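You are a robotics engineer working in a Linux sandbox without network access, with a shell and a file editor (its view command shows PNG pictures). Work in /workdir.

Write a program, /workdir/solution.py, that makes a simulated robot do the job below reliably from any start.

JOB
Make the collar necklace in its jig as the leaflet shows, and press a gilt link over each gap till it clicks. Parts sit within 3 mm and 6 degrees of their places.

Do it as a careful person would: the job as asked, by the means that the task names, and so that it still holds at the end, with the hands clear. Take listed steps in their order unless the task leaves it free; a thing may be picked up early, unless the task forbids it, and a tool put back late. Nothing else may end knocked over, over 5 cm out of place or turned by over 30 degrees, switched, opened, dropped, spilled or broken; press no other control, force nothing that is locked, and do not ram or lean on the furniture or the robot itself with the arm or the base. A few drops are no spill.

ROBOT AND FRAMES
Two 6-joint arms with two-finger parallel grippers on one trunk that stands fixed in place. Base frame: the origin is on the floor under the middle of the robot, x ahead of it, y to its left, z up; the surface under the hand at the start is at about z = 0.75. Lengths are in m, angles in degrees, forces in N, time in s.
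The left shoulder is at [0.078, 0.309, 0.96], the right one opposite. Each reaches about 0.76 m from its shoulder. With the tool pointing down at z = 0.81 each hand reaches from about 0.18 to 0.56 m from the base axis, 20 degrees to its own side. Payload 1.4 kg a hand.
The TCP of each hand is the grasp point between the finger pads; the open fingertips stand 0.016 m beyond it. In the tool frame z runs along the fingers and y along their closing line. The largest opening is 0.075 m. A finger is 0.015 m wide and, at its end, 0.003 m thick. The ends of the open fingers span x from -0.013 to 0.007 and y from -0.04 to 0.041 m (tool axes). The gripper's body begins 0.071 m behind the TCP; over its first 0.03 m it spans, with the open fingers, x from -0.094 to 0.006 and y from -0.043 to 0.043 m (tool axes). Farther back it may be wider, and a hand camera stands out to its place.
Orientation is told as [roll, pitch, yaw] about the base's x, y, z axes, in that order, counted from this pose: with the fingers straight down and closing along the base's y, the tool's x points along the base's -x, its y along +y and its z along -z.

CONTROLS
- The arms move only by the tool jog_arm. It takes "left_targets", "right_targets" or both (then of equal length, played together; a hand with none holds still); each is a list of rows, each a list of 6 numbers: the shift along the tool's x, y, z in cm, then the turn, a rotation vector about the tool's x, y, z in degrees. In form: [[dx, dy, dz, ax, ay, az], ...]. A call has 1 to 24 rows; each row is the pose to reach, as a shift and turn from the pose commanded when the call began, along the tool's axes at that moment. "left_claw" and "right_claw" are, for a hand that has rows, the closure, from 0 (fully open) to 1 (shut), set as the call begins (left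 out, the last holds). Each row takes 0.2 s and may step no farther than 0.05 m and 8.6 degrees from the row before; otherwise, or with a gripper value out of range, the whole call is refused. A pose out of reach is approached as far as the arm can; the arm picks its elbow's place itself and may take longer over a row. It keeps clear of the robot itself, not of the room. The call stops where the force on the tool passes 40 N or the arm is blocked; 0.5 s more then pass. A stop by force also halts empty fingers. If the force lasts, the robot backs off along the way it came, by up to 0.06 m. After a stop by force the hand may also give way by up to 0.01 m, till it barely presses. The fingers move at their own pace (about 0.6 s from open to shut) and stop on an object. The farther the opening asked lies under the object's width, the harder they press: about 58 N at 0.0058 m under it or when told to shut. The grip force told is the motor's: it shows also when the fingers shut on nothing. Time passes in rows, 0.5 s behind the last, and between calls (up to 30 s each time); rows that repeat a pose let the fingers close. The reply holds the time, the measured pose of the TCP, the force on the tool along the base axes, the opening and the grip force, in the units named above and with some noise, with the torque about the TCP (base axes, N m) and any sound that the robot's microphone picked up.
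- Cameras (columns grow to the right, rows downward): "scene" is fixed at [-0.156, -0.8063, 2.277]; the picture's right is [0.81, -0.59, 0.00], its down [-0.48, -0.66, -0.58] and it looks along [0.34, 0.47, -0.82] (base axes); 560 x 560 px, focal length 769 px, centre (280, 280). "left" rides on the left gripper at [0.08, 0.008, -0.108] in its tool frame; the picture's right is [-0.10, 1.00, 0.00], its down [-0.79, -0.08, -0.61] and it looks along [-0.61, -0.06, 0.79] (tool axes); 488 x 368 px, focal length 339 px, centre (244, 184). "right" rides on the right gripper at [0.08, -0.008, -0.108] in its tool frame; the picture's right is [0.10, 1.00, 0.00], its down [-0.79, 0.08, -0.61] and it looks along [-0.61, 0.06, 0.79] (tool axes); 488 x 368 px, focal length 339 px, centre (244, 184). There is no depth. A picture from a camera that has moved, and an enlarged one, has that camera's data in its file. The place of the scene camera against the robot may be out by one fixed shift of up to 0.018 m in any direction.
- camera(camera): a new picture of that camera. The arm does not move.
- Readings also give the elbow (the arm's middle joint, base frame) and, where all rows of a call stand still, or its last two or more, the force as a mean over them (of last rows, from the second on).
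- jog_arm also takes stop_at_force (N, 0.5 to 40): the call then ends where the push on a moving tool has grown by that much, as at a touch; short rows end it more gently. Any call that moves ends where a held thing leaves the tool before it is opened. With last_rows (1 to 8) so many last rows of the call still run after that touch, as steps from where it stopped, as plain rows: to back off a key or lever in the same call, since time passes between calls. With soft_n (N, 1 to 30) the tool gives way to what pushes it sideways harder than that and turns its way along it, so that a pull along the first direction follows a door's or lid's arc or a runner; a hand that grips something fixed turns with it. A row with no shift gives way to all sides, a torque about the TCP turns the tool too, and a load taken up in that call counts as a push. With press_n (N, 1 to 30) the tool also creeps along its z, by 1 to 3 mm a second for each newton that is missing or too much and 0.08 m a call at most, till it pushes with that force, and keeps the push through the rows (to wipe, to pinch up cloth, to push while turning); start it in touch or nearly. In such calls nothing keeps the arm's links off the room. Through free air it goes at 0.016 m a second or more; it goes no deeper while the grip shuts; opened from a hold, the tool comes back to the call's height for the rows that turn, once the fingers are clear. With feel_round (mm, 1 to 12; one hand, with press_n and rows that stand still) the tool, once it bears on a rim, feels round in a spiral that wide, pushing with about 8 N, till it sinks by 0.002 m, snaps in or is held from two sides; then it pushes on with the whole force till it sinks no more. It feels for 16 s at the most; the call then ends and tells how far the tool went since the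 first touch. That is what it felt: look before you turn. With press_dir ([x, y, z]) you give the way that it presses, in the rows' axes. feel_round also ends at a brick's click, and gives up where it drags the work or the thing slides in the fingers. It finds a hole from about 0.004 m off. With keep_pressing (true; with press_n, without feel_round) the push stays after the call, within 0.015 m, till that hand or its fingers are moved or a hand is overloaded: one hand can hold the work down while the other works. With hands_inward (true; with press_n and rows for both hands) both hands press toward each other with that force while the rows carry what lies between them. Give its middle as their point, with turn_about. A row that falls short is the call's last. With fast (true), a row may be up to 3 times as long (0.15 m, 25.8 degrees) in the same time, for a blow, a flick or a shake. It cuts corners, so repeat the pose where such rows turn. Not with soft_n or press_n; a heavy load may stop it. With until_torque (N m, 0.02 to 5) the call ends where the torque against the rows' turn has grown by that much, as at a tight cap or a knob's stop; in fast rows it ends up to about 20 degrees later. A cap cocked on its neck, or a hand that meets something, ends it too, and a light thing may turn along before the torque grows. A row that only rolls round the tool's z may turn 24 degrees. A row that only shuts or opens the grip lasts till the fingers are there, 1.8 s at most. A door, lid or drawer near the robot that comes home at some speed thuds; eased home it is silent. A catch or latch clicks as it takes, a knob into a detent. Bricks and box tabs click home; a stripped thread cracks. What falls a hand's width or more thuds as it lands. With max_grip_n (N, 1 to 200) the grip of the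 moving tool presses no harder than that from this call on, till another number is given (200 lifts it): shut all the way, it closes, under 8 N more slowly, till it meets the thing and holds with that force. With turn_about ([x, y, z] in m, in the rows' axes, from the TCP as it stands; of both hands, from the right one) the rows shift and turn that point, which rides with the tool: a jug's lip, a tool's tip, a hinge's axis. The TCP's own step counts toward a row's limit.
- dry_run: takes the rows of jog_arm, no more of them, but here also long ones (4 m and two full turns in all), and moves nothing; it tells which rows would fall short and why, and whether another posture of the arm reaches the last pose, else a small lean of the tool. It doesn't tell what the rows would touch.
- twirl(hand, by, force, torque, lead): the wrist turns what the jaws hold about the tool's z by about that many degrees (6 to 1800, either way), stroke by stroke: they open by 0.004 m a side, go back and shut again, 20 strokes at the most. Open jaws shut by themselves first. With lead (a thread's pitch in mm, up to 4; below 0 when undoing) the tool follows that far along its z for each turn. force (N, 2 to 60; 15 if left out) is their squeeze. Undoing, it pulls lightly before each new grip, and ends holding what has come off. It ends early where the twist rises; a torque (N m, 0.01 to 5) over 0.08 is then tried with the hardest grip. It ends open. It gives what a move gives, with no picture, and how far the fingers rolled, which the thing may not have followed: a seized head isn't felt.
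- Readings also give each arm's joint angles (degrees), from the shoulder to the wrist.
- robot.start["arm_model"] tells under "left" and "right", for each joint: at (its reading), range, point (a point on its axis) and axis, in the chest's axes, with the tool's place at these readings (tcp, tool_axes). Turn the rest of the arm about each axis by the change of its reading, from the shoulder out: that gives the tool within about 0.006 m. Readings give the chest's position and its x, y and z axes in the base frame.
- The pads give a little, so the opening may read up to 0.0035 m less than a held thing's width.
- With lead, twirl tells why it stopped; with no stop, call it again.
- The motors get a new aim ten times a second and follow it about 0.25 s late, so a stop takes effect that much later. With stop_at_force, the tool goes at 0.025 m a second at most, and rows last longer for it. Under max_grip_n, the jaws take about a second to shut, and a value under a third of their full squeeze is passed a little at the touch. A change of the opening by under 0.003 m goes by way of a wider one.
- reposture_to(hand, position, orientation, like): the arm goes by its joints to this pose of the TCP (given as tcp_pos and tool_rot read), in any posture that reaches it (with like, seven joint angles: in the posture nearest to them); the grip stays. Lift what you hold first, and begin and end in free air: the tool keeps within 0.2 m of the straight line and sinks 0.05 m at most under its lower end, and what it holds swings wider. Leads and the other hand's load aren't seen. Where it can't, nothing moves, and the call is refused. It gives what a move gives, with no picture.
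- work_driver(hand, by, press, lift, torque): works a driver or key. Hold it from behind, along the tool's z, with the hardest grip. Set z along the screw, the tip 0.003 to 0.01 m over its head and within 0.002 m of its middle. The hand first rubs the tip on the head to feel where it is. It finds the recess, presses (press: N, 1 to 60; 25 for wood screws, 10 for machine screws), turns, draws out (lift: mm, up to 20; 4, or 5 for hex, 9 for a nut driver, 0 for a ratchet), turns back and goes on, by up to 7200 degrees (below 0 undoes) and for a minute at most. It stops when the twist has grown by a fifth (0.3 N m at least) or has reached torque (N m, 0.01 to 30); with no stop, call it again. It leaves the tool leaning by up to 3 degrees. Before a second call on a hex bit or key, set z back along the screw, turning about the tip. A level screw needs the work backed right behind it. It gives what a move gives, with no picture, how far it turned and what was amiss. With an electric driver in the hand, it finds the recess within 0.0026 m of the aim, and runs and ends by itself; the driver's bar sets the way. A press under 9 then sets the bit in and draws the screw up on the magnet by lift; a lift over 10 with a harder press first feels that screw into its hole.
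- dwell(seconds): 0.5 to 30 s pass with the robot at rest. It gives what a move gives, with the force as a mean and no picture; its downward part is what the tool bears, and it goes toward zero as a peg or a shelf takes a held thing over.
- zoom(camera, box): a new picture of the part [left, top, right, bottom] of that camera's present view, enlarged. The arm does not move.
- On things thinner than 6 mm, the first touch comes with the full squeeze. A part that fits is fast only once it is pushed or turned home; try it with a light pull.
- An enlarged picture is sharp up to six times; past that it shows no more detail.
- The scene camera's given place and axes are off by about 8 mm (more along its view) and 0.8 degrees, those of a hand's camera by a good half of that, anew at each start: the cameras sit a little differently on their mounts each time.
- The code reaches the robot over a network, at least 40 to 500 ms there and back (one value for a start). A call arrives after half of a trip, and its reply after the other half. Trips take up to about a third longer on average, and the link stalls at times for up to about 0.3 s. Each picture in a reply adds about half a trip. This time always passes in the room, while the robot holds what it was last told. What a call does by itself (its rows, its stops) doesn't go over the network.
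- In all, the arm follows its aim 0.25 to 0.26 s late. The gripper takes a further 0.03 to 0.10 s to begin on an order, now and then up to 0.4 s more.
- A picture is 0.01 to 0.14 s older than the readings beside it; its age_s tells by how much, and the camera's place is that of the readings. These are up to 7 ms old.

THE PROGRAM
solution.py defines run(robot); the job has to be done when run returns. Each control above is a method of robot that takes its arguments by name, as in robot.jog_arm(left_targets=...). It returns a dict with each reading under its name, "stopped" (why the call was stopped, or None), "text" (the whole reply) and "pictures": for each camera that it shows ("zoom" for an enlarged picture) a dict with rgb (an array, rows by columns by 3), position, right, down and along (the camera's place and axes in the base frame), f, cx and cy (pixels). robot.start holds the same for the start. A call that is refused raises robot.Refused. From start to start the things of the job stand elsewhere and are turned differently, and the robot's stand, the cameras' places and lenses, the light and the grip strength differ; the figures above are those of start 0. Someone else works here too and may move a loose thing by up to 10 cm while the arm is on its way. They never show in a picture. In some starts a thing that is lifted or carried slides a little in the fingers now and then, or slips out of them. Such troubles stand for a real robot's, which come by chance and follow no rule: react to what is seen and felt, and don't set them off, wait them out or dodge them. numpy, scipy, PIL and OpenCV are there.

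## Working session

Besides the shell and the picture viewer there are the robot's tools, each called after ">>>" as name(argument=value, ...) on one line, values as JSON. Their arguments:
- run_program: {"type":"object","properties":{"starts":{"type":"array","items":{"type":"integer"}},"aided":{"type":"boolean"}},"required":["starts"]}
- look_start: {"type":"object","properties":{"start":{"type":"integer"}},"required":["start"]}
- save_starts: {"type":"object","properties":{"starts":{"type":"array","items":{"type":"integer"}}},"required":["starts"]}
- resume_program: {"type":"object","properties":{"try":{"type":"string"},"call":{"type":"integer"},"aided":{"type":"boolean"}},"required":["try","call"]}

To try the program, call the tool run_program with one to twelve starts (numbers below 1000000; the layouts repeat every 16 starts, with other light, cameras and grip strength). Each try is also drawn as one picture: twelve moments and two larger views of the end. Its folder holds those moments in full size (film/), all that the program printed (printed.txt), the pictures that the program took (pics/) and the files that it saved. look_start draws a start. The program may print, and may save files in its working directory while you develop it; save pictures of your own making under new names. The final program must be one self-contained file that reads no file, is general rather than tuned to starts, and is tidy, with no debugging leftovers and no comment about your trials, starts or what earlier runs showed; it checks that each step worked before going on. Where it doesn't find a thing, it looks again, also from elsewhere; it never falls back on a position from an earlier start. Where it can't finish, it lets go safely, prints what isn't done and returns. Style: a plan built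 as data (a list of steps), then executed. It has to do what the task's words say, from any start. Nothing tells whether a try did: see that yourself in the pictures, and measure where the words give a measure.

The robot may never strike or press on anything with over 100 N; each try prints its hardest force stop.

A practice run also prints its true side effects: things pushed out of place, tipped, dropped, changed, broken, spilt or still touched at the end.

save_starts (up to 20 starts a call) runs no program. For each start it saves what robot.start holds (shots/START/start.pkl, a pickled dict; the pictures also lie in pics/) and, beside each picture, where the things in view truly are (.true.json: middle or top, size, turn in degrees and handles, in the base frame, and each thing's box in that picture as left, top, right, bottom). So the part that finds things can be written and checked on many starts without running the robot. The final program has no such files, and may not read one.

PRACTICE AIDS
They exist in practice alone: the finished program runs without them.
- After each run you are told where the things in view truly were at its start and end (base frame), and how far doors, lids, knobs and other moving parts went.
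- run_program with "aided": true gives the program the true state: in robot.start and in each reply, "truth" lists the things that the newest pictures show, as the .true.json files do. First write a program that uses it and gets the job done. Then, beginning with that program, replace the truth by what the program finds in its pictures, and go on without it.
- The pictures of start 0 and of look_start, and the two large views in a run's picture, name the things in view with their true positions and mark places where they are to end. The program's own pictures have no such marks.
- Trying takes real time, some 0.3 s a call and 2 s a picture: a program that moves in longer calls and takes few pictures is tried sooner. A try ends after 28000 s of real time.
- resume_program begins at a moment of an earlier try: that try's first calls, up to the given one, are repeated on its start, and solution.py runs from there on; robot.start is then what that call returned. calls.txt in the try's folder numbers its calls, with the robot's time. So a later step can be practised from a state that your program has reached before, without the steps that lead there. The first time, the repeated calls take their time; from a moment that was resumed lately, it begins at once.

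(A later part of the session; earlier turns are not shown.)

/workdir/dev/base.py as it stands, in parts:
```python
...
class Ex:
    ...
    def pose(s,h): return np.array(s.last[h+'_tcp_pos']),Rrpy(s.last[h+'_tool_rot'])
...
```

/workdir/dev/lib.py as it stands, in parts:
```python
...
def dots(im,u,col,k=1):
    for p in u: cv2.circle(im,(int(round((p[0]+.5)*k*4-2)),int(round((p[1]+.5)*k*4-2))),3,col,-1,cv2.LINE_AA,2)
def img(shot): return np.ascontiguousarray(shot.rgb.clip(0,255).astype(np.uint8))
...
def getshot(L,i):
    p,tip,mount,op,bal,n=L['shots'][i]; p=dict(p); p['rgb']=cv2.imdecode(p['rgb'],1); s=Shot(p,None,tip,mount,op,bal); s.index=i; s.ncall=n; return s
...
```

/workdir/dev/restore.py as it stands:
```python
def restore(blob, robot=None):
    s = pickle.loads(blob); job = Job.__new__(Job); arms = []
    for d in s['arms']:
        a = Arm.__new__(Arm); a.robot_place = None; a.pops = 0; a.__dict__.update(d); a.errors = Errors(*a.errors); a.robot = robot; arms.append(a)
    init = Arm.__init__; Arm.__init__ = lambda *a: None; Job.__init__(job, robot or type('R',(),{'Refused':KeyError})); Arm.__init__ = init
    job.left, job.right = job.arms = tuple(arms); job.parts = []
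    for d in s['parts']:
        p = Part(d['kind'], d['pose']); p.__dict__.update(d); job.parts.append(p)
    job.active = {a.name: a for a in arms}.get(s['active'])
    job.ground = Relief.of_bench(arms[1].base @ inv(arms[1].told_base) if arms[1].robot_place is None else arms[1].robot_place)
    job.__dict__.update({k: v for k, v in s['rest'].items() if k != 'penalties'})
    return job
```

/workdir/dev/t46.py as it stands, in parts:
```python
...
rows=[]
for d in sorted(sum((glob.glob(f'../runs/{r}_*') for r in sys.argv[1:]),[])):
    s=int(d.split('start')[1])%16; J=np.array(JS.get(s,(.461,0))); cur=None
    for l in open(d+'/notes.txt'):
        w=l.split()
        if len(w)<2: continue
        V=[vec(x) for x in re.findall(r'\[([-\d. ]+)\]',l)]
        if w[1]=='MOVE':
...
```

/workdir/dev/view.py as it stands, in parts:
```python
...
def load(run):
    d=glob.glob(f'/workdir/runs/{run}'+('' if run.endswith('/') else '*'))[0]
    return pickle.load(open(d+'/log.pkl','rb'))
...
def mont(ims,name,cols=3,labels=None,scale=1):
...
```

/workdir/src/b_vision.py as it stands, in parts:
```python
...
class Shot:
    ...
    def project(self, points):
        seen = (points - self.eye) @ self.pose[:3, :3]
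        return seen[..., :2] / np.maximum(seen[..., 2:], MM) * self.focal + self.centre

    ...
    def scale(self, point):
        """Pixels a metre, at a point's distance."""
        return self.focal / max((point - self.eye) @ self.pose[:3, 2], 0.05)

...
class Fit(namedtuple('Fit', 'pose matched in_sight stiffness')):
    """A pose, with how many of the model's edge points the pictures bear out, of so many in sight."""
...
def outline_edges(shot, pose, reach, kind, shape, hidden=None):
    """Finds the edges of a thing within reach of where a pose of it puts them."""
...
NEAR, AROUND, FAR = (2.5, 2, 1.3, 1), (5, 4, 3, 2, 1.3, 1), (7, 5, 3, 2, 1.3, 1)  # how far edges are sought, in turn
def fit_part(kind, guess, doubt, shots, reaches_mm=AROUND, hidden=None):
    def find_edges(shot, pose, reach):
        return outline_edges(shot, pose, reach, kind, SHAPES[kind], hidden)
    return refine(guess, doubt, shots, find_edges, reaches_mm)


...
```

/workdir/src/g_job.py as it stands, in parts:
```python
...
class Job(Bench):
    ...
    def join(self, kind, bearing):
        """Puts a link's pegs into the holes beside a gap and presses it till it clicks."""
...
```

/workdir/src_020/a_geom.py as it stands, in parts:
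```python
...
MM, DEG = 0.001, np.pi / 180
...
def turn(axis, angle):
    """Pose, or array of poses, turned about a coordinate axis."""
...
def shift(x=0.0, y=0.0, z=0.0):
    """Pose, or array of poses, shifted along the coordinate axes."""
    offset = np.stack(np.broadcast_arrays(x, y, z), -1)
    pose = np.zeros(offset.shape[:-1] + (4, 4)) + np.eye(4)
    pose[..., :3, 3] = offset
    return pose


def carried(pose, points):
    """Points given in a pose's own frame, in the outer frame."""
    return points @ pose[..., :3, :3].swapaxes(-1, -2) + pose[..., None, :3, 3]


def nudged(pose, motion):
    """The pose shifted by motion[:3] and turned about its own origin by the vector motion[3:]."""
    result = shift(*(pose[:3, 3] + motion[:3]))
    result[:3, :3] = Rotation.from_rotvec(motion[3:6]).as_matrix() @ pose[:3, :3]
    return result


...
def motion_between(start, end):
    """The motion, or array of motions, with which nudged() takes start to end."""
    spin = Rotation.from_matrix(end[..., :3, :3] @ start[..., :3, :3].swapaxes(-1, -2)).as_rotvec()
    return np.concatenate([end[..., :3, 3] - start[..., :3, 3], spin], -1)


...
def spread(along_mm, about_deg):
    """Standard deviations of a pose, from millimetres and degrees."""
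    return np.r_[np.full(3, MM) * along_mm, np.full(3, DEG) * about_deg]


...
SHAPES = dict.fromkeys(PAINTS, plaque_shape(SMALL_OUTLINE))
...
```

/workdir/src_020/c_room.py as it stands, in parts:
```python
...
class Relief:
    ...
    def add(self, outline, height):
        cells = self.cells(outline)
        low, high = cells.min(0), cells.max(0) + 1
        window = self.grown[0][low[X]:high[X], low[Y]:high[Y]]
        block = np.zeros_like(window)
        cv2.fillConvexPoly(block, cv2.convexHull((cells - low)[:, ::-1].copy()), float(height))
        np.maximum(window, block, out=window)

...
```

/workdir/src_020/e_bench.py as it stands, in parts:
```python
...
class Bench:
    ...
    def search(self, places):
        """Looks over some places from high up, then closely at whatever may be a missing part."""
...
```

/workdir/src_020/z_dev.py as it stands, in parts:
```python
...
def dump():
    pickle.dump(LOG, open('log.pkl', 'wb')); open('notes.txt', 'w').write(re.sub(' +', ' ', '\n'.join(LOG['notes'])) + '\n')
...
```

```bash
cd /workdir/dev && cat > t60.py <<'EOF'
from lib import *
import re
def vec(s): return np.array([float(x) for x in s.split()])
n=0
for d in sorted(sum((glob.glob(f'../runs/{r}_*') for r in sys.argv[1:]),[])):
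    for l in open(d+'/notes.txt'):
        w=l.split()
        if len(w)<2: continue
        if w[1]=='MOVE': mv=w[2]+' '+re.search(r'w\d+',l)[0]
        if w[1]=='hold':
            V=[vec(x) for x in re.findall(r'\[([-\d. ]+)\]',l)]; n+=1
            e=V[2] if len(V)>2 else np.zeros(3)
            if norm(V[0][:3])>2.3 or abs(V[0][4])>5 or 3.6<norm(e)<15:
                print(d[8:11]+'_'+d.split('start')[1],w[0],mv,re.sub(r'at \[.*?\] ','',' '.join(w[2:])))
print(n)
EOF
python3 t60.py 018 020 021 | cut -c1-160
```

```text
018_3 [223/92] white w57 [-0.3 0.1 0.4 -0.3 -0.4 0.5] share 0.98/149 tilt 1 err [-1.7 2. -2.5] yaw -0.3 truetilt 0
018_3 [495/152] yellow w34 [-0.3 0.3 0.3 -0.9 -0.5 0. ] share 0.82/103 tilt 22 err [-3.3 2.7 -2.4] yaw -0.5 truetilt 24
018_3 [705/194] link w12 [-0.1 0.1 -0.2 0. -1.9 0.1] share 1.00/30 tilt 2 err [ 3.7 -0.2 0.8] yaw -0.3 truetilt 0
018_3 [808/215] link w12 [ 0.9 -0. 2. -0.2 10.8 -0.2] share 0.81/30 tilt 11 err [ 3.8 1.5 -2.1] yaw 0.7 truetilt 1
018_3 [810/216] link w12 [-0.3 0.2 1.9 -0.6 8.6 -0.5] share 0.88/31 tilt 20 err [-1.2 1.9 -5.6] yaw 0.4 truetilt 1
018_3 [843/223] link w29 [ 1. 0.1 0.3 -0.1 -8.7 0.1] share 0.98/55 tilt 171 err [ 1. -0.2 0.2] yaw -0.0 truetilt 180
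018_5 [253/112] white w57 [ 1.5 0. 0.5 0.5 0.1 -0.5] share 0.99/153 tilt 1 err [-3.9 -0.4 -2.2] yaw 0.3 truetilt 0
018_5 [546/197] blue w34 [-0.1 -0. 0.3 0.1 -0.2 -0.2] share 0.75/97 tilt 6 err [ 3.5 2. -0.8] yaw 0.2 truetilt 6
018_5 [638/227] yellow w34 [ 0.2 -0. 0.7 0.2 -6. 0. ] share 0.99/105 tilt 6 err [-2.5 2.1 -1.5] yaw 0.1 truetilt 1
018_5 [683/243] yellow w34 [-0.2 0. 0.4 -0. -0.3 0.1] share 0.77/100 tilt 6 err [3. 3.4 0.5] yaw 0.1 truetilt 6
018_5 [853/316] link w29 [ 0.6 -0.2 0.5 0.2 -1.3 -0.1] share 0.96/57 tilt 1 err [-3.7 -1.9 -2.6] yaw -0.0 truetilt 0
018_5 [952/343] link w29 [ 0.4 -0.1 -0.2 0. -0.9 -0. ] share 1.00/51 tilt 1 err [4. 3.8 1.3] yaw -0.1 truetilt 2
018_5 [997/356] link w29 [ 0.5 0.1 0.4 -0.1 -2.4 0.2] share 0.84/55 tilt 3 err [-4.7 0.4 -1.8] yaw -1.4 truetilt 0
018_5 [1163/400] link w29 [-0.8 -0. -0.2 0.1 -0.4 0. ] share 0.90/56 tilt 180 err [ 2.6 -0.4 2.7] yaw 0.6 truetilt 180
018_5 [1166/401] link w29 [-0.2 0. 0.1 0.1 -0.8 -0.1] share 0.90/57 tilt 103 err [-6.1 -0. -0.6] yaw -0.7 truetilt 102
018_5 [1207/412] link w29 [-0.1 -0. 0. 0. 1.1 -0. ] share 1.00/49 tilt 91 err [-4.5 -2.7 -1.8] yaw -1.3 truetilt 90
018_5 [1209/413] link w29 [-0.1 0. 0.1 0. 0.7 -0.1] share 0.99/49 tilt 92 err [-5. -2.5 -2. ] yaw -0.7 truetilt 90
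018_5 [1241/424] link w29 [ 0.7 0.3 0.4 0. -2.4 -0.2] share 0.96/61 tilt 88 err [-6.4 -3.4 -1.4] yaw 0.7 truetilt 90
018_5 [1243/425] link w29 [ 0.7 -0.3 -0.3 -0. 2.9 0.1] share 0.88/62 tilt 16 err [-4.1 1.7 -2.7] yaw -0.3 truetilt 16
018_5 [1279/437] link w29 [ 0. 0. 0.1 0.2 0.1 -0.3] share 0.98/38 tilt 90 err [-7. -0.7 -3.6] yaw 1.0 truetilt 91
018_5 [1318/448] link w29 [ 1.5 0. 0.4 0.2 10.9 -0.1] share 0.94/59 tilt 95 err [-5.8 -4. -0.9] yaw -2.0 truetilt 90
018_5 [1320/449] link w29 [ 0.2 -0.1 -0.2 0. 0.9 -0.1] share 0.95/59 tilt 27 err [-4.7 1.2 -3.3] yaw -0.0 truetilt 22
018_5 [1358/461] link w29 [ 0. 0.1 0.1 0.1 0.1 -0.2] share 0.98/38 tilt 91 err [-7. -0.1 -3.4] yaw 0.2 truetilt 91
018_5 [1399/476] link w29 [-0.2 0.3 -0.3 -0.1 -0.8 0. ] share 0.96/60 tilt 82 err [-6.3 -3.2 -0.7] yaw 3.2 truetilt 90
018_5 [1401/477] link w29 [ 0.4 -0.3 1. -0.1 15.2 0. ] share 0.98/59 tilt 22 err [-4.5 1.3 -3.7] yaw -0.1 truetilt 15
018_5 [1438/489] link w29 [ 0.1 -0.1 -0.2 0.2 -0.7 -0.2] share 0.90/60 tilt 104 err [-5.9 0.6 -4. ] yaw -0.5 truetilt 102
018_5 [1478/504] link w29 [-0.2 0.3 0. -0. -1.9 0. ] share 0.87/53 tilt 88 err [-5.8 -3.3 -1.6] yaw 1.0 truetilt 90
018_5 [1480/505] link w29 [ 0.7 -0.3 -0.1 -0.1 2.9 0. ] share 0.94/53 tilt 16 err [-3.6 1.2 -3.6] yaw -0.3 truetilt 16
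018_5 [1517/517] link w29 [-0.1 0.1 -0.1 0.1 0.2 0. ] share 0.97/45 tilt 91 err [-4.9 -0.7 -3.5] yaw 0.2 truetilt 91
018_5 [1554/530] link w29 [ 0.7 0. 0.4 -0.2 -1.3 0.4] share 0.99/44 tilt 86 err [-5. 0.3 -2.6] yaw 1.7 truetilt 90
018_5 [1557/531] link w29 [ 0.1 0.1 -0.2 -0.1 -1. 0.1] share 0.99/45 tilt 92 err [-4.9 -1.5 -2.3] yaw 1.4 truetilt 96
018_5 [1601/544] link w29 [-0.2 0. 0.4 -0.2 0.1 0.4] share 0.92/49 tilt 96 err [-5.3 0.3 -1.1] yaw -2.9 truetilt 90
018_5 [1604/545] link w29 [-0.2 0.1 0.2 0. -0.2 0. ] share 0.97/49 tilt 90 err [-4.5 -2.1 -2. ] yaw -4.0 truetilt 83
018_5 [1636/556] link w29 [ 0.7 0.1 -0. 0.3 2.2 -0.4] share 0.87/50 tilt 88 err [-5. -2.3 -3. ] yaw 1.3 truetilt 90
018_5 [1638/557] link w29 [ 0.3 0. -0.1 0.2 1.9 -0.2] share 0.97/50 tilt 94 err [-5.3 -2.7 -2.1] yaw 0.4 truetilt 94
018_5 [1673/568] link w29 [ 0.5 0.2 0.3 0.1 -2.3 -0.3] share 0.94/53 tilt 88 err [-5.7 -3.8 -2.1] yaw 0.3 truetilt 90
018_5 [1675/569] link w29 [ 0.7 -0.2 -0.3 0. 2.1 -0.1] share 0.82/57 tilt 15 err [-3.5 1.2 -2.7] yaw 0.7 truetilt 16
018_5 [1722/581] link w29 [ 0.1 0.1 -0.1 0.1 0.4 -0.1] share 0.95/47 tilt 91 err [-4.7 -1.2 -2.9] yaw -0.6 truetilt 90
018_5 [1756/592] link w29 [ 0.1 0. -0.2 0. 1. -0. ] share 0.92/50 tilt 91 err [-4.6 -2.7 -2.9] yaw -0.7 truetilt 90
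018_5 [1758/593] link w29 [ 0.1 -0. -0.1 0. 0.6 -0. ] share 0.96/51 tilt 92 err [-4.8 -2.5 -2.4] yaw -0.8 truetilt 90
018_5 [1793/604] link w29 [ 1. 0.1 0.3 0.2 2.3 -0.3] share 0.88/52 tilt 88 err [-5.6 -2.5 -1.7] yaw 1.5 truetilt 90
018_5 [1796/605] link w29 [ 0.2 -0.1 -0. 0. 1.7 0. ] share 0.89/50 tilt 93 err [-5.1 0.4 -2.6] yaw 0.3 truetilt 94
018_5 [1834/616] link w29 [ 0.7 0. 1.4 -0. 9.4 -0.3] share 0.91/65 tilt 93 err [-6.2 0.3 -2.1] yaw -2.2 truetilt 90
018_5 [1836/617] link w29 [ 0.2 0. -0.1 0.1 1.5 -0.5] share 0.97/64 tilt 27 err [-4.8 1.1 -3.1] yaw -2.7 truetilt 22
018_5 [1872/628] link w29 [ 1.4 0. 1.5 0.1 -16.1 -0.4] share 0.82/49 tilt 32 err [-1.2 1.1 -5.4] yaw 18.0 truetilt 90
018_5 [1875/629] link w29 [-0. -0. 0. 0.1 -0.1 -0.2] share 0.83/50 tilt 32 err [-0.4 0.5 -5. ] yaw 18.0 truetilt 90
018_5 [1910/638] link w29 [ 2.3 0.1 0.7 -0. -0.8 0. ] share 0.91/40 tilt 91 err [ 0.7 1.4 -1.8] yaw 1.0 truetilt 90
018_5 [1912/639] link w29 [ 0.2 0.1 0. -0.3 0.4 0.4] share 0.97/40 tilt 90 err [-3. -6.7 -2.8] yaw 0.5 truetilt 89
018_5 [1956/654] link w29 [ 0.8 0.2 0.4 0. 2.2 -0.1] share 0.93/50 tilt 93 err [-4.9 -0.7 -1.3] yaw -2.2 truetilt 89
018_5 [1958/655] link w29 [ 0.7 -0.1 0.7 0.1 1.8 0.1] share 0.97/49 tilt 87 err [-4.8 0.6 0. ] yaw -1.6 truetilt 85
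018_5 [2000/668] link w29 [ 0.7 0. 0.7 0.2 -0.1 -0.3] share 0.90/51 tilt 97 err [-5.3 -2.7 -1.9] yaw -2.4 truetilt 90
018_5 [2002/669] link w29 [ 0. 0.1 0.1 0.1 -0.1 -0. ] share 0.95/51 tilt 90 err [-5.4 -1.7 -3. ] yaw -1.7 truetilt 84
018_5 [2057/684] link w29 [ 0.8 0.3 -0.1 -0. 0.8 -0.1] share 0.94/55 tilt 91 err [-6.5 -3.5 -2.1] yaw 0.2 truetilt 90
018_5 [2059/685] link w29 [ 0.6 -0.3 -0.3 -0.1 2.4 0.1] share 0.95/55 tilt 11 err [-4.7 1.3 -2.8] yaw -1.2 truetilt 8
018_5 [2098/694] link w29 [ 1.5 0. 0.5 0.1 -1.3 -0.1] share 0.91/59 tilt 178 err [-1.1 2.4 -2.6] yaw 0.1 truetilt 180
018_5 [2100/695] link w29 [ 0. -0.1 -0.1 0.1 -0.9 -0.1] share 0.92/56 tilt 105 err [-6.5 0.6 -4.5] yaw -0.7 truetilt 102
018_5 [2143/710] link w29 [-0.2 -0.2 0. 0. 0.9 0.2] share 1.00/55 tilt 89 err [-5.2 0.5 -1.9] yaw 1.2 truetilt 90
018_5 [2146/711] link w29 [ 0. 0. -0.1 0.1 0.4 -0.2] share 1.00/54 tilt 88 err [-4.7 -2.4 -2.2] yaw 0.7 truetilt 91
018_5 [2194/724] link w29 [ 0.2 0.1 0.2 -0.2 -0.5 0.6] share 0.97/56 tilt 97 err [-5.5 0.1 -2.5] yaw -2.9 truetilt 90
018_5 [2197/725] link w29 [ 0.1 -0. -0.2 0. -0.5 0. ] share 0.97/57 tilt 90 err [-4.2 -0.6 -3. ] yaw -2.9 truetilt 82
018_5 [2239/736] link w29 [ 0.4 -0. 0.1 0.2 -1.6 -0.2] share 0.84/58 tilt 178 err [-6.8 0.5 -3.3] yaw -0.4 truetilt 179
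018_5 [2241/737] link w29 [ 0. -0.2 0.3 -0.2 0.1 0.3] share 0.73/59 tilt 104 err [-5.2 -4.2 -0.2] yaw -0.2 truetilt 104
018_5 [2285/748] link w29 [-0.2 -0.1 -0.2 0.1 2. -0. ] share 0.92/48 tilt 94 err [-4.3 -1.9 -1.5] yaw -1.9 truetilt 90
018_5 [2287/749] link w29 [-0. 0. -0.1 0.1 1.9 -0.1] share 0.99/47 tilt 87 err [-4.6 -2.5 -1.6] yaw -1.2 truetilt 85
018_5 [2327/760] link w29 [ 0.3 0.2 -0.2 0.1 0.6 -0.1] share 0.99/48 tilt 89 err [-4.7 -1.9 -2.2] yaw -0.4 truetilt 90
018_5 [2330/761] link w29 [ 0.2 -0.1 -0.2 0. 0.7 0.1] share 0.97/48 tilt 89 err [-4.3 -0.4 -1.6] yaw -0.4 truetilt 90
018_5 [2372/772] link w29 [ 0.1 0.2 -0. 0.1 -2.3 -0.3] share 0.94/52 tilt 88 err [-6.2 -3.4 -2.5] yaw 1.2 truetilt 90
018_5 [2374/773] link w29 [ 0.8 -0.3 0.3 0. 12.1 -0.1] share 0.95/54 tilt 26 err [-2.9 1.4 -3.3] yaw -1.1 truetilt 16
018_5 [2415/784] link w29 [ 2.4 -0. 0.9 0.1 -1.4 -0.2] share 0.87/60 tilt 178 err [-0.8 1.4 -2. ] yaw 0.3 truetilt 180
018_5 [2417/785] link w29 [ 0. -0. -0.2 0.1 -0.7 -0.1] share 0.91/60 tilt 105 err [-6.2 0.8 -4.3] yaw -0.7 truetilt 102
018_5 [2466/800] link w29 [-0.1 0.2 -0.2 0.1 -2. -0.2] share 0.92/53 tilt 88 err [-6.1 -2.2 -3. ] yaw -0.3 truetilt 90
018_5 [2468/801] link w29 [ 1.1 -0.2 -0.4 0.1 3.6 -0.3] share 0.98/54 tilt 17 err [-3.2 0.7 -3.2] yaw -0.6 truetilt 16
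018_5 [2516/815] link w29 [-0.2 0. 0. -0.1 0.8 0. ] share 0.97/38 tilt 89 err [-4.1 -6.3 -2.7] yaw 0.2 truetilt 90
018_5 [2551/824] link w29 [ 0.4 0. 0.1 -0. 1.5 -0.1] share 0.98/51 tilt 92 err [-4.5 -3.7 -2.1] yaw -1.2 truetilt 90
018_5 [2553/825] link w29 [-0.1 0.1 0.1 0. 0.9 0. ] share 1.00/52 tilt 92 err [-4.5 -4. -1.7] yaw -1.5 truetilt 90
018_5 [2593/836] link w29 [ 1.1 0.2 0.6 0.1 -2.3 -0.3] share 0.92/53 tilt 88 err [-6.2 -3.4 -3.1] yaw 0.3 truetilt 90
018_5 [2595/837] link w29 [ 0.9 -0.2 -0.4 -0. 3. -0. ] share 0.87/54 tilt 16 err [-2.8 0.8 -2.8] yaw -0.5 truetilt 16
018_5 [2638/849] link w29 [ 0.1 0. -0.3 -0. -0.5 0. ] share 0.92/61 tilt 105 err [-6.5 0.8 -4.9] yaw -0.4 truetilt 102
018_5 [2688/864] link w29 [ 0.5 0. -0.1 -0.1 1.3 0.1] share 0.91/51 tilt 91 err [-5.2 -1.8 -2.6] yaw -1.1 truetilt 90
018_5 [2690/865] link w29 [ 0.2 0. -0.2 -0. 1.1 -0. ] share 0.92/51 tilt 92 err [-4.5 -2.1 -2.9] yaw -1.2 truetilt 90
018_5 [2736/876] link w29 [ 1. 0. -0. 0.4 8.1 -0.5] share 0.97/52 tilt 93 err [-5.5 -4. -0.8] yaw -1.0 truetilt 90
018_5 [2738/877] link w29 [ 0.2 -0.1 -0.1 0.2 0.8 -0.3] share 0.90/53 tilt 25 err [-4.5 0.8 -2.9] yaw 0.8 truetilt 21
018_5 [2781/888] link w29 [ 1.6 -0.2 -0.9 0.5 -13. -0.2] share 1.00/51 tilt 1 err [-2.2 1.2 -0.4] yaw -0.0 truetilt 0
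018_5 [2835/903] link w29 [ 0.2 0. -0.2 0. -0.3 -0. ] share 0.97/41 tilt 90 err [-4.9 0.6 -3.6] yaw 0.4 truetilt 90
018_5 [2881/914] link w29 [ 0.6 0.3 0.2 0. -1. -0. ] share 0.94/54 tilt 83 err [-6.3 -2.9 -2.2] yaw 2.8 truetilt 90
018_5 [2883/915] link w29 [ 1.1 -0.3 -0.1 0.1 11.5 -0.1] share 0.98/51 tilt 18 err [-4.6 0.7 -3.8] yaw -0.4 truetilt 14
018_5 [2924/927] link w29 [-0. -0.1 0.1 0.1 0.1 -0.1] share 0.96/48 tilt 91 err [-4.7 -0.9 -2.8] yaw 0.1 truetilt 91
018_5 [2965/938] link w29 [-1.2 0.1 -1.1 0.2 0.9 -0.2] share 0.83/53 tilt 91 err [-6.3 -2.7 -2.5] yaw -1.2 truetilt 90
018_5 [2967/939] link w29 [ 0.6 -0.2 -0.3 0.1 2.7 -0.2] share 0.98/53 tilt 20 err [-3.7 0.9 -2.7] yaw -1.7 truetilt 16
018_5 [3003/950] link w29 [-0.4 0.1 0.5 0.2 14.2 -0.2] share 0.90/52 tilt 104 err [-3.2 1.2 -4. ] yaw 14.9 truetilt 179
018_5 [3005/951] link w29 [-0.1 0.1 0.1 0.1 -0.1 0. ] share 0.91/52 tilt 105 err [-4.5 -4. -5.8] yaw 14.5 truetilt 179
018_5 [3048/962] link w29 [-0.3 -0.1 0.1 -0. -1. 0.1] share 0.87/60 tilt 180 err [-6.2 0.1 -2.6] yaw -0.6 truetilt 179
018_5 [3050/963] link w29 [-0. -0.1 0.8 -0.2 2.3 0.3] share 0.76/62 tilt 101 err [-5.7 -3.8 -1. ] yaw 0.7 truetilt 103
018_5 [3089/974] link w29 [ 0.4 -0. 0.5 0.1 -2.4 -0.1] share 0.96/62 tilt 87 err [-6.3 0.2 -2.6] yaw 1.3 truetilt 90
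018_5 [3091/975] link w29 [ 0.7 -0.1 -0.2 0.1 2.2 -0.2] share 0.88/63 tilt 16 err [-3.8 1.2 -3.3] yaw 0.9 truetilt 16
018_5 [3128/986] link w29 [-5. 0.2 -3.8 0.1 -4.5 -0.1] share 0.95/43 tilt 169 err [2.2 2.3 2. ] yaw -12.6 truetilt 113
018_5 [3176/1002] link w29 [-0.6 0. -0.1 0.2 -0.6 -0.3] share 0.91/51 tilt 89 err [-4.3 -1.3 -3.9] yaw -0.2 truetilt 90
018_5 [3178/1003] link w29 [-0.1 0. -0.6 -0. 2.6 0.1] share 0.91/50 tilt 91 err [-4.6 -0.5 -3.6] yaw -0.6 truetilt 90
018_5 [3218/1014] link w29 [-0.4 -0.1 -0.4 -0.2 1.6 0.4] share 0.92/50 tilt 94 err [-4.5 -1.8 -2.1] yaw -0.7 truetilt 91
018_5 [3220/1015] link w29 [-0. -0. -0.2 -0.1 1.9 0.2] share 0.97/50 tilt 87 err [-4.4 -2.6 -2.1] yaw -0.2 truetilt 85
018_5 [3264/1028] link w29 [ 1.5 -0.1 0.9 0.1 -2.3 -0.2] share 0.95/66 tilt 88 err [-5.5 0.5 -2.3] yaw -0.1 truetilt 90
018_5 [3266/1029] link w29 [ 0.6 0. -0.3 0.2 1.9 -0.4] share 0.83/66 tilt 15 err [-4.5 0.2 -3. ] yaw -0.6 truetilt 16
018_5 [3307/1040] link w29 [ 0.9 -0. 1.1 -0. 0.5 0.1] share 0.93/61 tilt 179 err [-2.8 2.5 -1.3] yaw -0.5 truetilt 180
018_5 [3310/1041] link w29 [-0.2 -0.1 0.3 0.1 -0.3 -0.1] share 0.88/61 tilt 102 err [-6.7 0.5 -2.4] yaw 0.7 truetilt 102
018_5 [3362/1056] link w29 [ 0.3 0. -0.2 0. 2.2 -0. ] share 0.92/49 tilt 92 err [-4.9 -2.1 -4.3] yaw -1.7 truetilt 90
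018_5 [3364/1057] link w29 [ 0.2 -0. -0.2 0.1 1.3 0. ] share 0.94/50 tilt 94 err [-4.4 -1.8 -3.3] yaw -2.2 truetilt 90
018_5 [3413/1072] link w29 [ 0.2 0.3 0.1 0.1 -2.5 -0.1] share 0.93/52 tilt 88 err [-5.4 -3.3 -2.5] yaw 0.4 truetilt 90
018_5 [3415/1073] link w29 [ 1. -0.2 -0.2 -0. 3.4 -0.1] share 0.92/55 tilt 17 err [-3.7 1.3 -2.9] yaw -1.0 truetilt 16
018_5 [3452/1085] link w29 [-0.1 -0.1 -0.1 0.1 -0.7 -0.1] share 0.88/59 tilt 104 err [-6.9 0.8 -3.3] yaw -0.2 truetilt 102
018_5 [3501/1100] link w29 [ 0.7 0.1 0.1 0.2 1.5 -0.2] share 0.94/50 tilt 92 err [-4.7 -1.7 -3.1] yaw -1.1 truetilt 90
018_5 [3503/1101] link w29 [ 0.1 -0. -0.1 0.1 1.2 -0. ] share 0.90/50 tilt 93 err [-4.4 -2.7 -3.2] yaw -1.4 truetilt 90
018_5 [3553/1116] link w29 [-0.4 0.2 -0.3 -0. -2.4 -0. ] share 0.93/52 tilt 88 err [-5.5 -3.9 -1.8] yaw 0.1 truetilt 90
018_5 [3555/1117] link w29 [ 0.8 -0.2 -0.2 0.1 3.4 -0.3] share 0.92/56 tilt 17 err [-3.6 1.3 -3. ] yaw -0.9 truetilt 16
018_5 [3595/1129] link w29 [ 0.1 -0.1 -0.2 0.1 -0.4 -0.1] share 0.90/60 tilt 104 err [-6.5 0.6 -4.4] yaw -0.4 truetilt 102
018_5 [3641/1144] link w29 [ 1.2 0.3 0.7 -0. -2.6 0. ] share 0.93/52 tilt 88 err [-5.9 -3.3 -2.9] yaw 0.8 truetilt 90
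018_5 [3643/1145] link w29 [ 1. -0.2 -0.4 -0.1 3.5 0. ] share 0.92/56 tilt 17 err [-3. 1. -3.3] yaw -1.1 truetilt 16
018_5 [3691/1159] link w29 [ 0.1 0.1 0.3 0. 0.8 -0.1] share 0.92/40 tilt 89 err [-3.4 -6.1 -3.4] yaw -0.8 truetilt 90
018_5 [3726/1168] link w29 [ 1. 0.1 -0.2 0. 10.2 -0. ] share 0.98/58 tilt 94 err [-5.3 -4.2 -1.4] yaw -1.3 truetilt 90
018_5 [3729/1169] link w29 [ 0.1 -0. 0.2 0. 0.4 -0.1] share 0.98/58 tilt 26 err [-4. 1.4 -3.2] yaw -0.8 truetilt 21
018_5 [3767/1181] link w29 [-0.2 -0. 0.1 0.1 -0.3 -0.2] share 0.89/61 tilt 104 err [-6.5 1.3 -2.6] yaw -0.4 truetilt 103
018_5 [3814/1196] link w29 [-0.8 -0.1 -0.3 0.2 0.8 -0. ] share 1.00/54 tilt 89 err [-4.8 -0.6 -2. ] yaw 0.1 truetilt 90
018_5 [3817/1197] link w29 [-0. -0. -0. 0.2 0.6 -0.2] share 1.00/54 tilt 88 err [-4.8 -2. -1.6] yaw 0.7 truetilt 90
018_5 [3858/1208] link w29 [ 0.1 -0.2 0.1 0.4 1.4 -0.5] share 0.95/51 tilt 95 err [-5.4 -1.6 -2.5] yaw -0.4 truetilt 90
018_5 [3861/1209] link w29 [-0. -0.1 -0.2 0.2 2.3 -0.1] share 0.98/48 tilt 87 err [-4.5 -0.8 -2.6] yaw -0.9 truetilt 84
018_5 [3898/1218] link w29 [-0.3 -0.1 -0.3 0.2 -0.3 -0.3] share 0.92/49 tilt 97 err [-4.6 -1.9 -3. ] yaw -2.3 truetilt 90
018_5 [3900/1219] link w29 [-0. 0.1 0.3 0. -0.7 0.1] share 0.98/50 tilt 90 err [-4.8 -1.9 -3.9] yaw -2.0 truetilt 84
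018_5 [3950/1234] link w29 [ 0.6 -0.1 0.6 -0. -1.4 0.2] share 0.89/63 tilt 179 err [-6.6 -1. -3.2] yaw -1.5 truetilt 180
018_5 [3952/1235] link w29 [ 0. 0. 0.5 -0.1 1.1 0.2] share 0.76/64 tilt 103 err [-5.1 -3.7 -0. ] yaw 1.2 truetilt 103
018_5 [4005/1250] link w29 [-0. 0.1 0.1 -0.2 -0.2 0.1] share 0.98/50 tilt 96 err [-4.4 -0.8 -2.2] yaw -3.2 truetilt 90
018_5 [4008/1251] link w29 [ 0. 0. -0.1 0. -0.1 -0. ] share 0.98/50 tilt 90 err [-4.9 -1. -2.6] yaw -3.1 truetilt 83
018_5 [4096/1276] link w29 [ 1.8 0. -0.1 0.3 10.2 -0.4] share 0.95/54 tilt 94 err [-6.3 -4. -0.9] yaw -1.9 truetilt 90
018_5 [4098/1277] link w29 [ 0.1 -0.1 -0.1 0.2 0.8 -0.3] share 0.95/54 tilt 26 err [-4.1 1.4 -2.8] yaw -0.1 truetilt 22
018_5 [4141/1289] link w29 [-0.1 0. -0.3 -0.5 -0.8 0.6] share 0.83/52 tilt 179 err [-2.7 -2. -2.3] yaw -1.9 truetilt 173
018_5 [4237/1318] link w29 [ 0.7 -0. 0.5 0.2 0.6 -0.4] share 0.92/63 tilt 179 err [-2.8 -3.3 -3.1] yaw -0.9 truetilt 180
018_5 [4239/1319] link w29 [-0.2 -0. 0. 0.1 -0.8 -0.2] share 0.92/59 tilt 103 err [-6.6 0.8 -2.5] yaw -0.4 truetilt 102
018_5 [4289/1334] link w29 [ 1. 0.1 0.1 0.2 0.9 -0.5] share 0.98/55 tilt 89 err [-4.9 -0. -2.4] yaw -1.1 truetilt 90
018_5 [4292/1335] link w29 [ 0.2 0. -0.3 0.1 0.3 -0.4] share 0.96/55 tilt 88 err [-4.6 -2.3 -2.5] yaw 0.2 truetilt 91
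018_5 [4333/1346] link w29 [-0.2 0.1 0.2 -0.1 -0.7 0.3] share 1.00/55 tilt 98 err [-4.7 -1.1 -3. ] yaw -3.7 truetilt 90
018_5 [4336/1347] link w29 [ 0. -0. 0. -0. -0.9 -0. ] share 0.97/56 tilt 89 err [-4.4 -0.7 -2.5] yaw -3.6 truetilt 81
018_5 [4379/1358] link w29 [ 1.3 0.1 -0.2 0.1 9.1 -0.1] share 0.96/53 tilt 95 err [-5.7 -4.4 -1.2] yaw -1.2 truetilt 90
018_5 [4381/1359] link w29 [ 0.2 -0.2 -0.1 -0. 0.6 -0.1] share 0.97/51 tilt 25 err [-4.3 0.5 -2.8] yaw 0.7 truetilt 21
018_5 [4420/1371] link w29 [ 0. -0. -0.1 0.1 -0.5 -0.1] share 0.92/56 tilt 104 err [-6.7 1.1 -3.4] yaw -0.1 truetilt 103
018_5 [4467/1386] link w29 [ 0.4 -0. 0.3 0. 0.6 -0.2] share 0.95/49 tilt 91 err [-4.9 -1.3 -2.1] yaw -0.4 truetilt 90
018_5 [4469/1387] link w29 [-0. 0.1 0.1 -0. 0.7 0.1] share 0.95/50 tilt 91 err [-4.1 -2.4 -2.2] yaw -0.8 truetilt 90
018_5 [4516/1398] link w29 [ 1.8 0. 1.1 0.4 12.6 -0.4] share 0.95/56 tilt 98 err [-5.4 -4.2 -2. ] yaw -3.4 truetilt 90
018_5 [4518/1399] link w29 [ 0.2 -0.1 -0.1 0.1 0. -0.3] share 0.90/56 tilt 28 err [-2.9 1.2 -3.1] yaw -1.3 truetilt 20
018_8 [1248/408] link w29 [-0.1 0.4 -0.2 -0.1 0.5 -0.1] share 0.95/63 tilt 91 err [-2.8 -2.8 -0.1] yaw 0.2 truetilt 90
020_20 [209/87] red w34 [-0.2 0.2 0.2 0. -0.6 -0.3] share 0.76/102 tilt 11 err [-3.5 1.5 0.5] yaw -0.2 truetilt 12
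020_20 [648/175] link w12 [ 0.3 -0.1 0. -0. -1.3 -0. ] share 0.98/36 tilt 1 err [ 3.9 0.4 -0.6] yaw -0.0 truetilt 0
020_20 [790/204] link w12 [ 4.1 0. 3.9 0.1 16.3 -0. ] share 0.45/33 tilt 16 err [-6.8 -2.6 -4. ] yaw 19.4 truetilt 90
020_20 [793/205] link w12 [ 0. -0.1 0.1 0. -0.3 -0. ] share 0.44/35 tilt 17 err [ 5.8 10. -4.2] yaw 18.8 truetilt 90
020_21 [562/162] link w29 [ 0.2 -0.2 0.9 0.1 1.7 -0.1] share 0.90/53 tilt 2 err [ 1.9 -3.1 -1. ] yaw -0.0 truetilt 0
020_21 [684/186] link w29 [-1.1 -0.1 -0.4 0.2 -0.1 -0.2] share 0.95/55 tilt 180 err [ 1.4 -3.5 1.6] yaw -1.1 truetilt 180
020_21 [767/205] link w29 [ 0.7 -0.2 -0.3 0.2 2.3 -0.4] share 0.98/51 tilt 22 err [ 1.7 -1.6 -2.9] yaw -0.4 truetilt 20
020_8 [534/154] link w29 [ 0.8 0. -4.8 -0. -5.8 -0. ] share 0.97/48 tilt 6 err [-3.8 -0.5 1.8] yaw -1.0 truetilt 0
020_8 [689/188] link w29 [-0.3 -0.1 0.2 -0. -0.7 0. ] share 0.95/42 tilt 179 err [-1.1 -1.1 3.6] yaw 0.0 truetilt 180
021_32 [219/83] red w59 [ 0.4 0.1 1.2 -0. 5.5 0.2] share 0.99/142 tilt 5 err [ 2. -0.4 0.1] yaw -0.2 truetilt 1
021_32 [724/187] link w29 [ 0.8 0. 0.1 -0.1 12.3 0. ] share 0.94/65 tilt 102 err [-0. -1.8 2.3] yaw -3.4 truetilt 90
021_34 [704/181] link w29 [-1.3 0.1 -1.3 -0.1 14.9 0.1] share 0.58/38 tilt 75 err [-11.6 108.7 10.8] yaw -66.1 truetilt 0
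021_34 [706/182] link w29 [ 0.2 0.1 1.3 0.1 -7.5 -0.1] share 0.75/39 tilt 13 err [156.2 11.9 45.8] yaw 18.8 truetilt 0
021_34 [742/191] link w29 [-0.9 0.1 1.3 -0.7 11. 0.9] share 0.93/54 tilt 101 err [49.1 41.7 38.5] yaw 85.6 truetilt 0
021_35 [646/178] link w12 [ 1.9 0. 2.6 -0.3 13.7 -0.2] share 0.88/38 tilt 14 err [-1.7 -1.6 -3.1] yaw 0.5 truetilt 0
021_35 [648/179] link w12 [ 0. -0. 0. -0.1 -0.4 -0.1] share 0.82/31 tilt 14 err [-0.7 -1.8 -3.8] yaw 0.2 truetilt 1
021_35 [688/186] link w29 [ -0.7 -0. 1.5 0. -11.9 -0.1] share 0.97/55 tilt 168 err [ 0.1 -1. 0.9] yaw 0.3 truetilt 180
021_35 [751/199] link w29 [-0.2 -0. 0.1 0.2 1. -0.2] share 0.58/55 tilt 167 err [-0.3 0.1 6.9] yaw -39.1 truetilt 3
021_35 [753/200] link w29 [-0.5 0.2 -0. 0.5 1.2 -0.8] share 0.62/53 tilt 111 err [ 1.6 -6.1 0.3] yaw -12.5 truetilt 81
021_39 [687/191] link w12 [ 1.8 0.4 0.2 -0.7 13.4 -0.7] share 0.93/62 tilt 25 err [-2.4 -1.5 -1. ] yaw 1.4 truetilt 13
021_39 [908/239] link w29 [ 1.1 0. 0.7 -0.1 8.5 0.2] share 0.97/54 tilt 18 err [-0. -0.4 -0.1] yaw -0.8 truetilt 10
021_39 [1027/264] link w29 [ 2.7 -0. -0. 0.2 26.1 -0.2] share 0.85/65 tilt 154 err [ -16.5 -177.9 14.5] yaw 74.0 truetilt 0
021_42 [486/141] link w29 [-1.1 0. 3.7 -0. 5.3 0.1] share 0.89/56 tilt 6 err [ 1.7 1.5 -1.8] yaw 1.3 truetilt 1
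021_42 [489/142] link w29 [-0.1 0. 0.3 -0.1 1.2 0.1] share 0.92/56 tilt 1 err [ 2.1 -0.6 -2.9] yaw 0.9 truetilt 5
021_42 [517/148] link w29 [ 0.8 0.1 0.8 0.6 16.3 -0.8] share 0.60/67 tilt 160 err [ 0.1 -1.8 6.3] yaw -39.4 truetilt 13
021_42 [519/149] link w29 [-0. -0. -0.1 0.2 0.8 -0.4] share 0.55/67 tilt 95 err [-1.4 -5.5 1.7] yaw -10.8 truetilt 66
021_42 [683/189] link w29 [ 0.6 0. 0.1 -0.1 0.4 0.2] share 0.98/39 tilt 180 err [-0.6 -0.6 6.9] yaw -39.9 truetilt 1
021_42 [686/190] link w29 [ 0.6 0. 0.2 -0.1 0.2 0.1] share 0.98/38 tilt 112 err [ 0.3 -5.6 2.6] yaw -15.4 truetilt 67
021_42 [826/221] link w29 [ 0.4 -0. -0.5 -0. 1.2 0.1] share 1.00/35 tilt 170 err [-2.3 -0.9 8.5] yaw -39.4 truetilt 0
021_42 [828/222] link w29 [ 0.4 0. 0.4 -0.1 -0.1 0.2] share 1.00/36 tilt 180 err [-0.2 -0.1 8.4] yaw -39.5 truetilt 11
021_43 [521/157] link w12 [ 1.4 0.2 3.6 -0.2 14. -0.6] share 0.93/48 tilt 15 err [ 1.2 1.3 -5.2] yaw 0.0 truetilt 2
021_43 [669/184] link w29 [ 0.5 -0.1 -0.4 0.1 -14.6 -0.2] share 0.92/52 tilt 75 err [-186.5 -8. 29.3] yaw 13.7 truetilt 180
021_43 [671/185] link w29 [ 0.3 -0.1 -0.3 0.1 20.8 -0.1] share 0.96/53 tilt 17 err [-108.8 37. 35.4] yaw -24.9 truetilt 90
021_43 [712/192] link w12 [-0.3 -0. 2.8 0.2 12.3 -0.4] share 0.94/49 tilt 12 err [ 4.1 -0.6 -1.9] yaw -0.2 truetilt 6
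021_43 [715/193] link w12 [-0.1 0.1 0.2 0.2 0.6 -0.3] share 0.85/45 tilt 1 err [ 2. 2.8 -2.9] yaw 0.2 truetilt 7
1000
```

```bash
cd /workdir/dev && cat > t61.py <<'EOF'
from lib import *
ims=[];lab=[]; S=300; rad=.024
for a in sys.argv[1:]:
    run,i=a.split(':'); i=int(i); L=load(run.replace('_','_start')+'/')
    s=getshot(L,i); F=[f for f in L['fits'] if i in f['shots'] and f['kind']]
    f=F[0]; s.pose=f['cams'][0]
    c=s.project(f['pose'][:3,3]); r=rad*s.scale(f['pose'][:3,3]); k=S/2/r
    im=cv2.warpAffine(img(s),np.array([[k,0,S/2-k*c[0]],[0,k,S/2-k*c[1]]]),(S,S),flags=cv2.INTER_CUBIC)
    e=outline_edges(s,f['pose'],MM,f['kind'],SHAPES[f['kind']]); u=(s.project(carried(f['pose'],e.points))-c)*k+S/2
    dots(im,u[e.support>.5],(0,255,255)); dots(im,u[e.support<=.5],(255,0,0))
    ims.append(im); lab.append(f"{a} {f['matched']/f['n']:.2f}")
mont(ims,'a',4,lab,1)
EOF
python3 t61.py 021_32:186 021_35:177 021_39:190 021_42:140 021_43:156 021_43:191 020_8:153 021_35:185 021_34:180 021_34:190 021_39:263 021_43:183
```

```text
(no output)
```

View /workdir/pics/a.png

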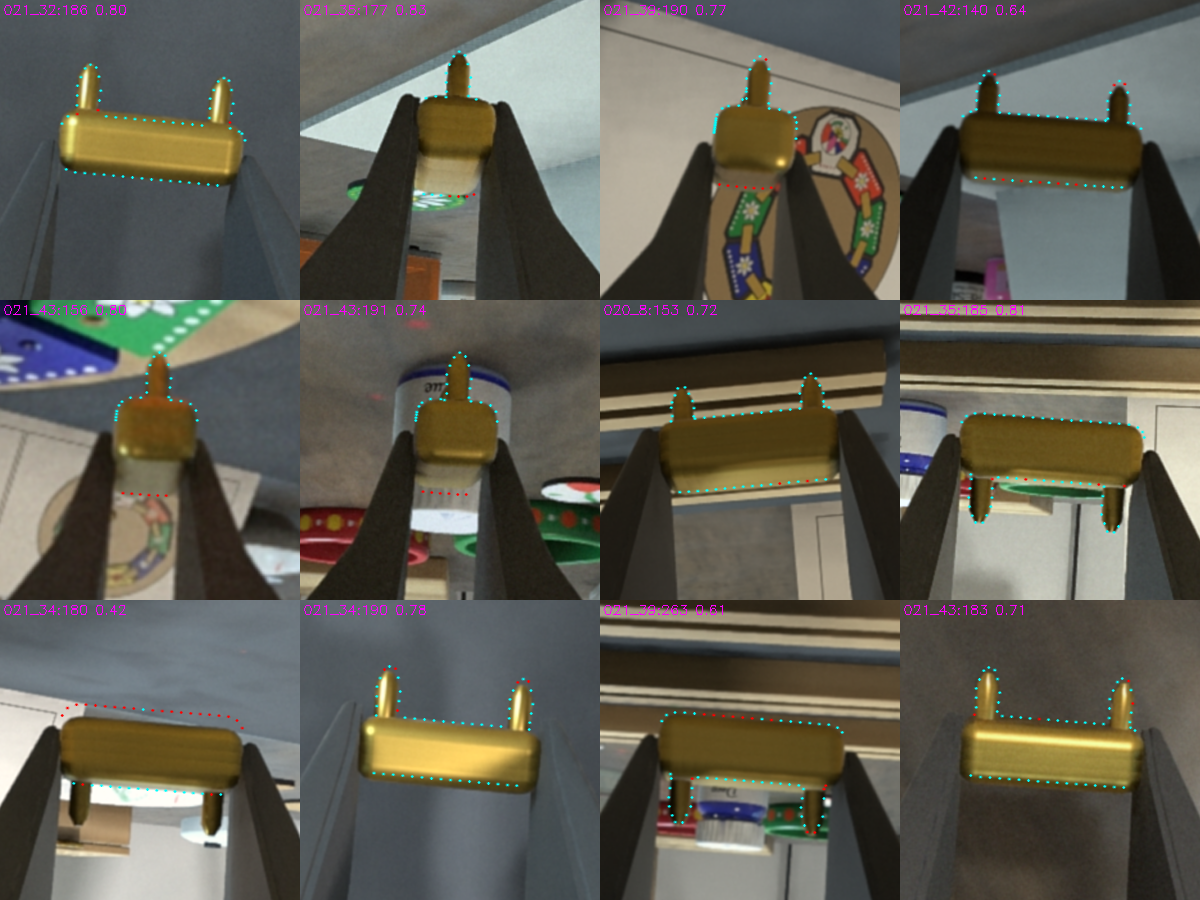

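```bash
cd /workdir/dev && cat > t62.py <<'EOF'
from lib import *
rng=np.random.default_rng(0); out=[]
for d in sorted(glob.glob('../runs/02[01]_*'))[int(sys.argv[1])::2]:
    L=load(d[8:]+'/'); seen=set(); bad=False
    for f in L['fits']:
        if f['who']=='pick' or (f['who']=='<genexpr>' and f['shots'][0] not in seen): first=None
        if f['who']!='check_hold' or f['shots'][0] in seen: continue
        i=f['shots'][0]; seen.add(i)
        if first is None: first=f['guess']
        if not np.allclose(first,f['guess']): continue
        s=getshot(L,i); s.pose=f['cams'][0]; kind=f['kind']
        for mag,rot in ((0,0),(2,3),(4,5),(6,8),(1,15),(2,30)):
            a=rng.uniform(0,7); before=f['guess'] if mag==0 else nudged(f['pose'],np.r_[mag*MM*np.cos(a),0,mag*MM*np.sin(a),0,rot*DEG*rng.choice([-1,1]),0])
            fits=[fit_part(kind,before,spread((1,.5,1),(1,2,1)),[s],NEAR)]
            if fits[0].share<.9:
                fits+=[fit_part(kind,g,spread((3,.5,3),(1,5,1)),[s],FAR) for g in turn(Y,np.array([0,-15,15,-35,35])*DEG)@before]
                fits+=[fit_part(kind,shift(*s.pose[:3,1]*[1,0,1]*k*MM)@before,spread((2,.5,2),(1,3,1)),[s],NEAR) for k in (-3,3,-6,6)]
            out.append((d[8:],i,kind,mag,rot,f['pose'],before,[(x.pose,x.matched,x.in_sight) for x in fits]))
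pickle.dump(out,open(f'/tmp/h{sys.argv[1]}.pkl','wb'))
EOF
export OMP_NUM_THREADS=1 OPENBLAS_NUM_THREADS=1; time (python3 t62.py 0 & python3 t62.py 1; wait)
```

```text
real	9m25.161s
user	16m49.905s
sys	0m0.970s
```

```bash
cd /workdir/dev && cat > t63.py <<'EOF'
from lib import *
D=sum((pickle.load(open(f'/tmp/h{k}.pkl','rb')) for k in (0,1)),[])
D=[(*d[:7],[Fit(p,m,n,None) for p,m,n in d[7]]) for d in D]
ROT={id(f):norm(motion_between(d[6],f.pose)[3:]) for d in D for f in d[7]}
def err(kind,a,b):
    P=np.array([[.0106,0,-.0125],[-.0106,0,-.0125]]) if kind=='link' else SHAPES[kind].top
    return norm(carried(a,P)-carried(b,P),axis=1).max()/MM
def old(F):
    fit=F[0]
    for enough,C in ((.85,F[1:4]),(.5,F[4:6])):
        if fit.share<enough:
            s=max(C,key=lambda f:f.matched*(1-.3*ROT[id(f)]))
            if s.matched>fit.matched and s.share>fit.share+.13: fit=s
    return fit
def rule(margin,kr,idx,useshare):
    def r(F):
        if len(F)==1: return F[0]
        n=max(F[0].in_sight,25)
        m=lambda f:useshare*f.share+(1-useshare)*f.matched/n-kr*ROT[id(f)]
        s=max((F[i] for i in idx),key=m)
        return s if m(s)>F[0].share+margin else F[0]
    return r
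def ev(name,r):
    o=[]
    for link in (1,0):
      for c in ((0,0),(2,3),(4,5),(6,8),(1,15),(2,30)):
        E=np.array([err(d[2],r(d[7]).pose,d[5]) for d in D if (d[2]=='link')==link and d[3:5]==c]); o.append(f'{(E>2.5).mean()*100:4.1f}')
    print(f'{name:34}',*o)
print(len(D)//6); ev('old',old); ev('none',lambda F:F[0])
for idx in ([1,2,3,4,5],[1,2,3,4,5,6,7,8,9],[2,3,4,5,6,7,8,9]):
  for margin,kr in ((.13,.3),(.2,.3),(.17,.5),(.25,.3)):
    for us in (1,.5): ev(f'{len(idx)} m{margin} k{kr} s{us}',rule(margin,kr,idx,us))
EOF
python3 t63.py
```

```text
666
old                                 2.6  4.0 46.2 36.7 49.9 57.0  0.3  2.1 17.4 25.4  9.4 26.1
none                                0.0  2.9 80.7 100.0 74.4 100.0  0.0  4.9 76.0 99.7 100.0 100.0
5 m0.13 k0.3 s1                     1.3  3.4 44.9 37.7 57.0 58.8  0.3  1.7 17.1 27.5 10.5 11.1
5 m0.13 k0.3 s0.5                   3.4  5.0 45.4 39.1 58.6 57.3  0.3  2.4 17.8 26.1  9.8  9.4
5 m0.2 k0.3 s1                      1.1  2.9 46.4 41.7 63.1 65.7  0.0  3.1 21.6 31.7 13.2 16.4
5 m0.2 k0.3 s0.5                    2.9  4.2 47.0 43.3 64.1 63.1  0.0  2.8 23.0 30.7 13.9 12.5
5 m0.17 k0.5 s1                     1.1  2.9 46.2 42.2 64.4 72.8  0.0  2.4 19.9 31.7 15.7 26.5
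5 m0.17 k0.5 s0.5                   2.9  4.0 45.4 42.7 65.4 70.7  0.0  2.4 20.6 30.0 14.3 17.1
5 m0.25 k0.3 s1                     0.3  2.9 46.4 43.5 64.9 69.9  0.0  2.8 34.1 37.3 18.1 22.6
5 m0.25 k0.3 s0.5                   2.1  4.0 47.2 44.6 67.0 68.1  0.0  3.1 34.1 36.2 17.1 15.0
9 m0.13 k0.3 s1                     1.1  3.2 43.0 37.5 57.3 59.6  0.3  2.1 15.0 22.6 10.8 11.1
9 m0.13 k0.3 s0.5                   2.9  5.0 43.5 36.7 58.8 57.8  0.3  2.8 15.7 21.3 10.5  9.8
9 m0.2 k0.3 s1                      0.8  2.4 44.3 41.4 63.3 66.2  0.0  3.5 19.5 27.2 13.6 16.4
9 m0.2 k0.3 s0.5                    2.4  4.0 44.6 40.6 64.4 63.6  0.0  3.1 21.3 25.8 14.6 12.5
9 m0.17 k0.5 s1                     0.8  2.1 43.3 44.3 64.6 73.4  0.0  2.8 18.8 27.2 16.0 27.5
9 m0.17 k0.5 s0.5                   2.4  3.4 43.8 44.1 65.7 71.2  0.0  2.4 19.2 25.1 15.3 17.1
9 m0.25 k0.3 s1                     0.3  2.4 44.3 43.3 65.2 70.2  0.0  3.1 32.1 32.8 18.5 22.6
9 m0.25 k0.3 s0.5                   2.1  3.7 45.4 42.0 67.3 68.3  0.0  3.5 33.8 31.7 17.4 15.0
8 m0.13 k0.3 s1                     0.8  3.2 43.0 42.7 56.7 58.3  0.3  2.1 15.7 26.1 10.1 11.1
8 m0.13 k0.3 s0.5                   2.9  5.3 44.6 41.4 58.0 55.7  0.3  2.8 16.4 24.7  9.1  9.4
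8 m0.2 k0.3 s1                      0.5  2.6 44.3 46.2 62.5 65.2  0.0  3.5 20.2 31.0 12.2 16.4
8 m0.2 k0.3 s0.5                    2.4  4.2 45.4 44.9 63.6 62.3  0.0  3.1 21.6 29.6 13.6 12.2
8 m0.17 k0.5 s1                     0.5  2.1 43.5 47.8 64.1 72.8  0.0  2.8 19.9 31.0 15.0 27.9
8 m0.17 k0.5 s0.5                   2.4  3.7 43.5 47.0 65.4 70.4  0.0  2.4 19.9 28.9 14.3 17.4
8 m0.25 k0.3 s1                     0.3  2.6 44.3 47.2 65.4 69.1  0.0  3.5 32.8 35.9 17.1 22.6
8 m0.25 k0.3 s0.5                   2.1  4.0 45.9 46.2 67.8 68.3  0.0  3.8 34.8 34.8 16.0 14.6
```

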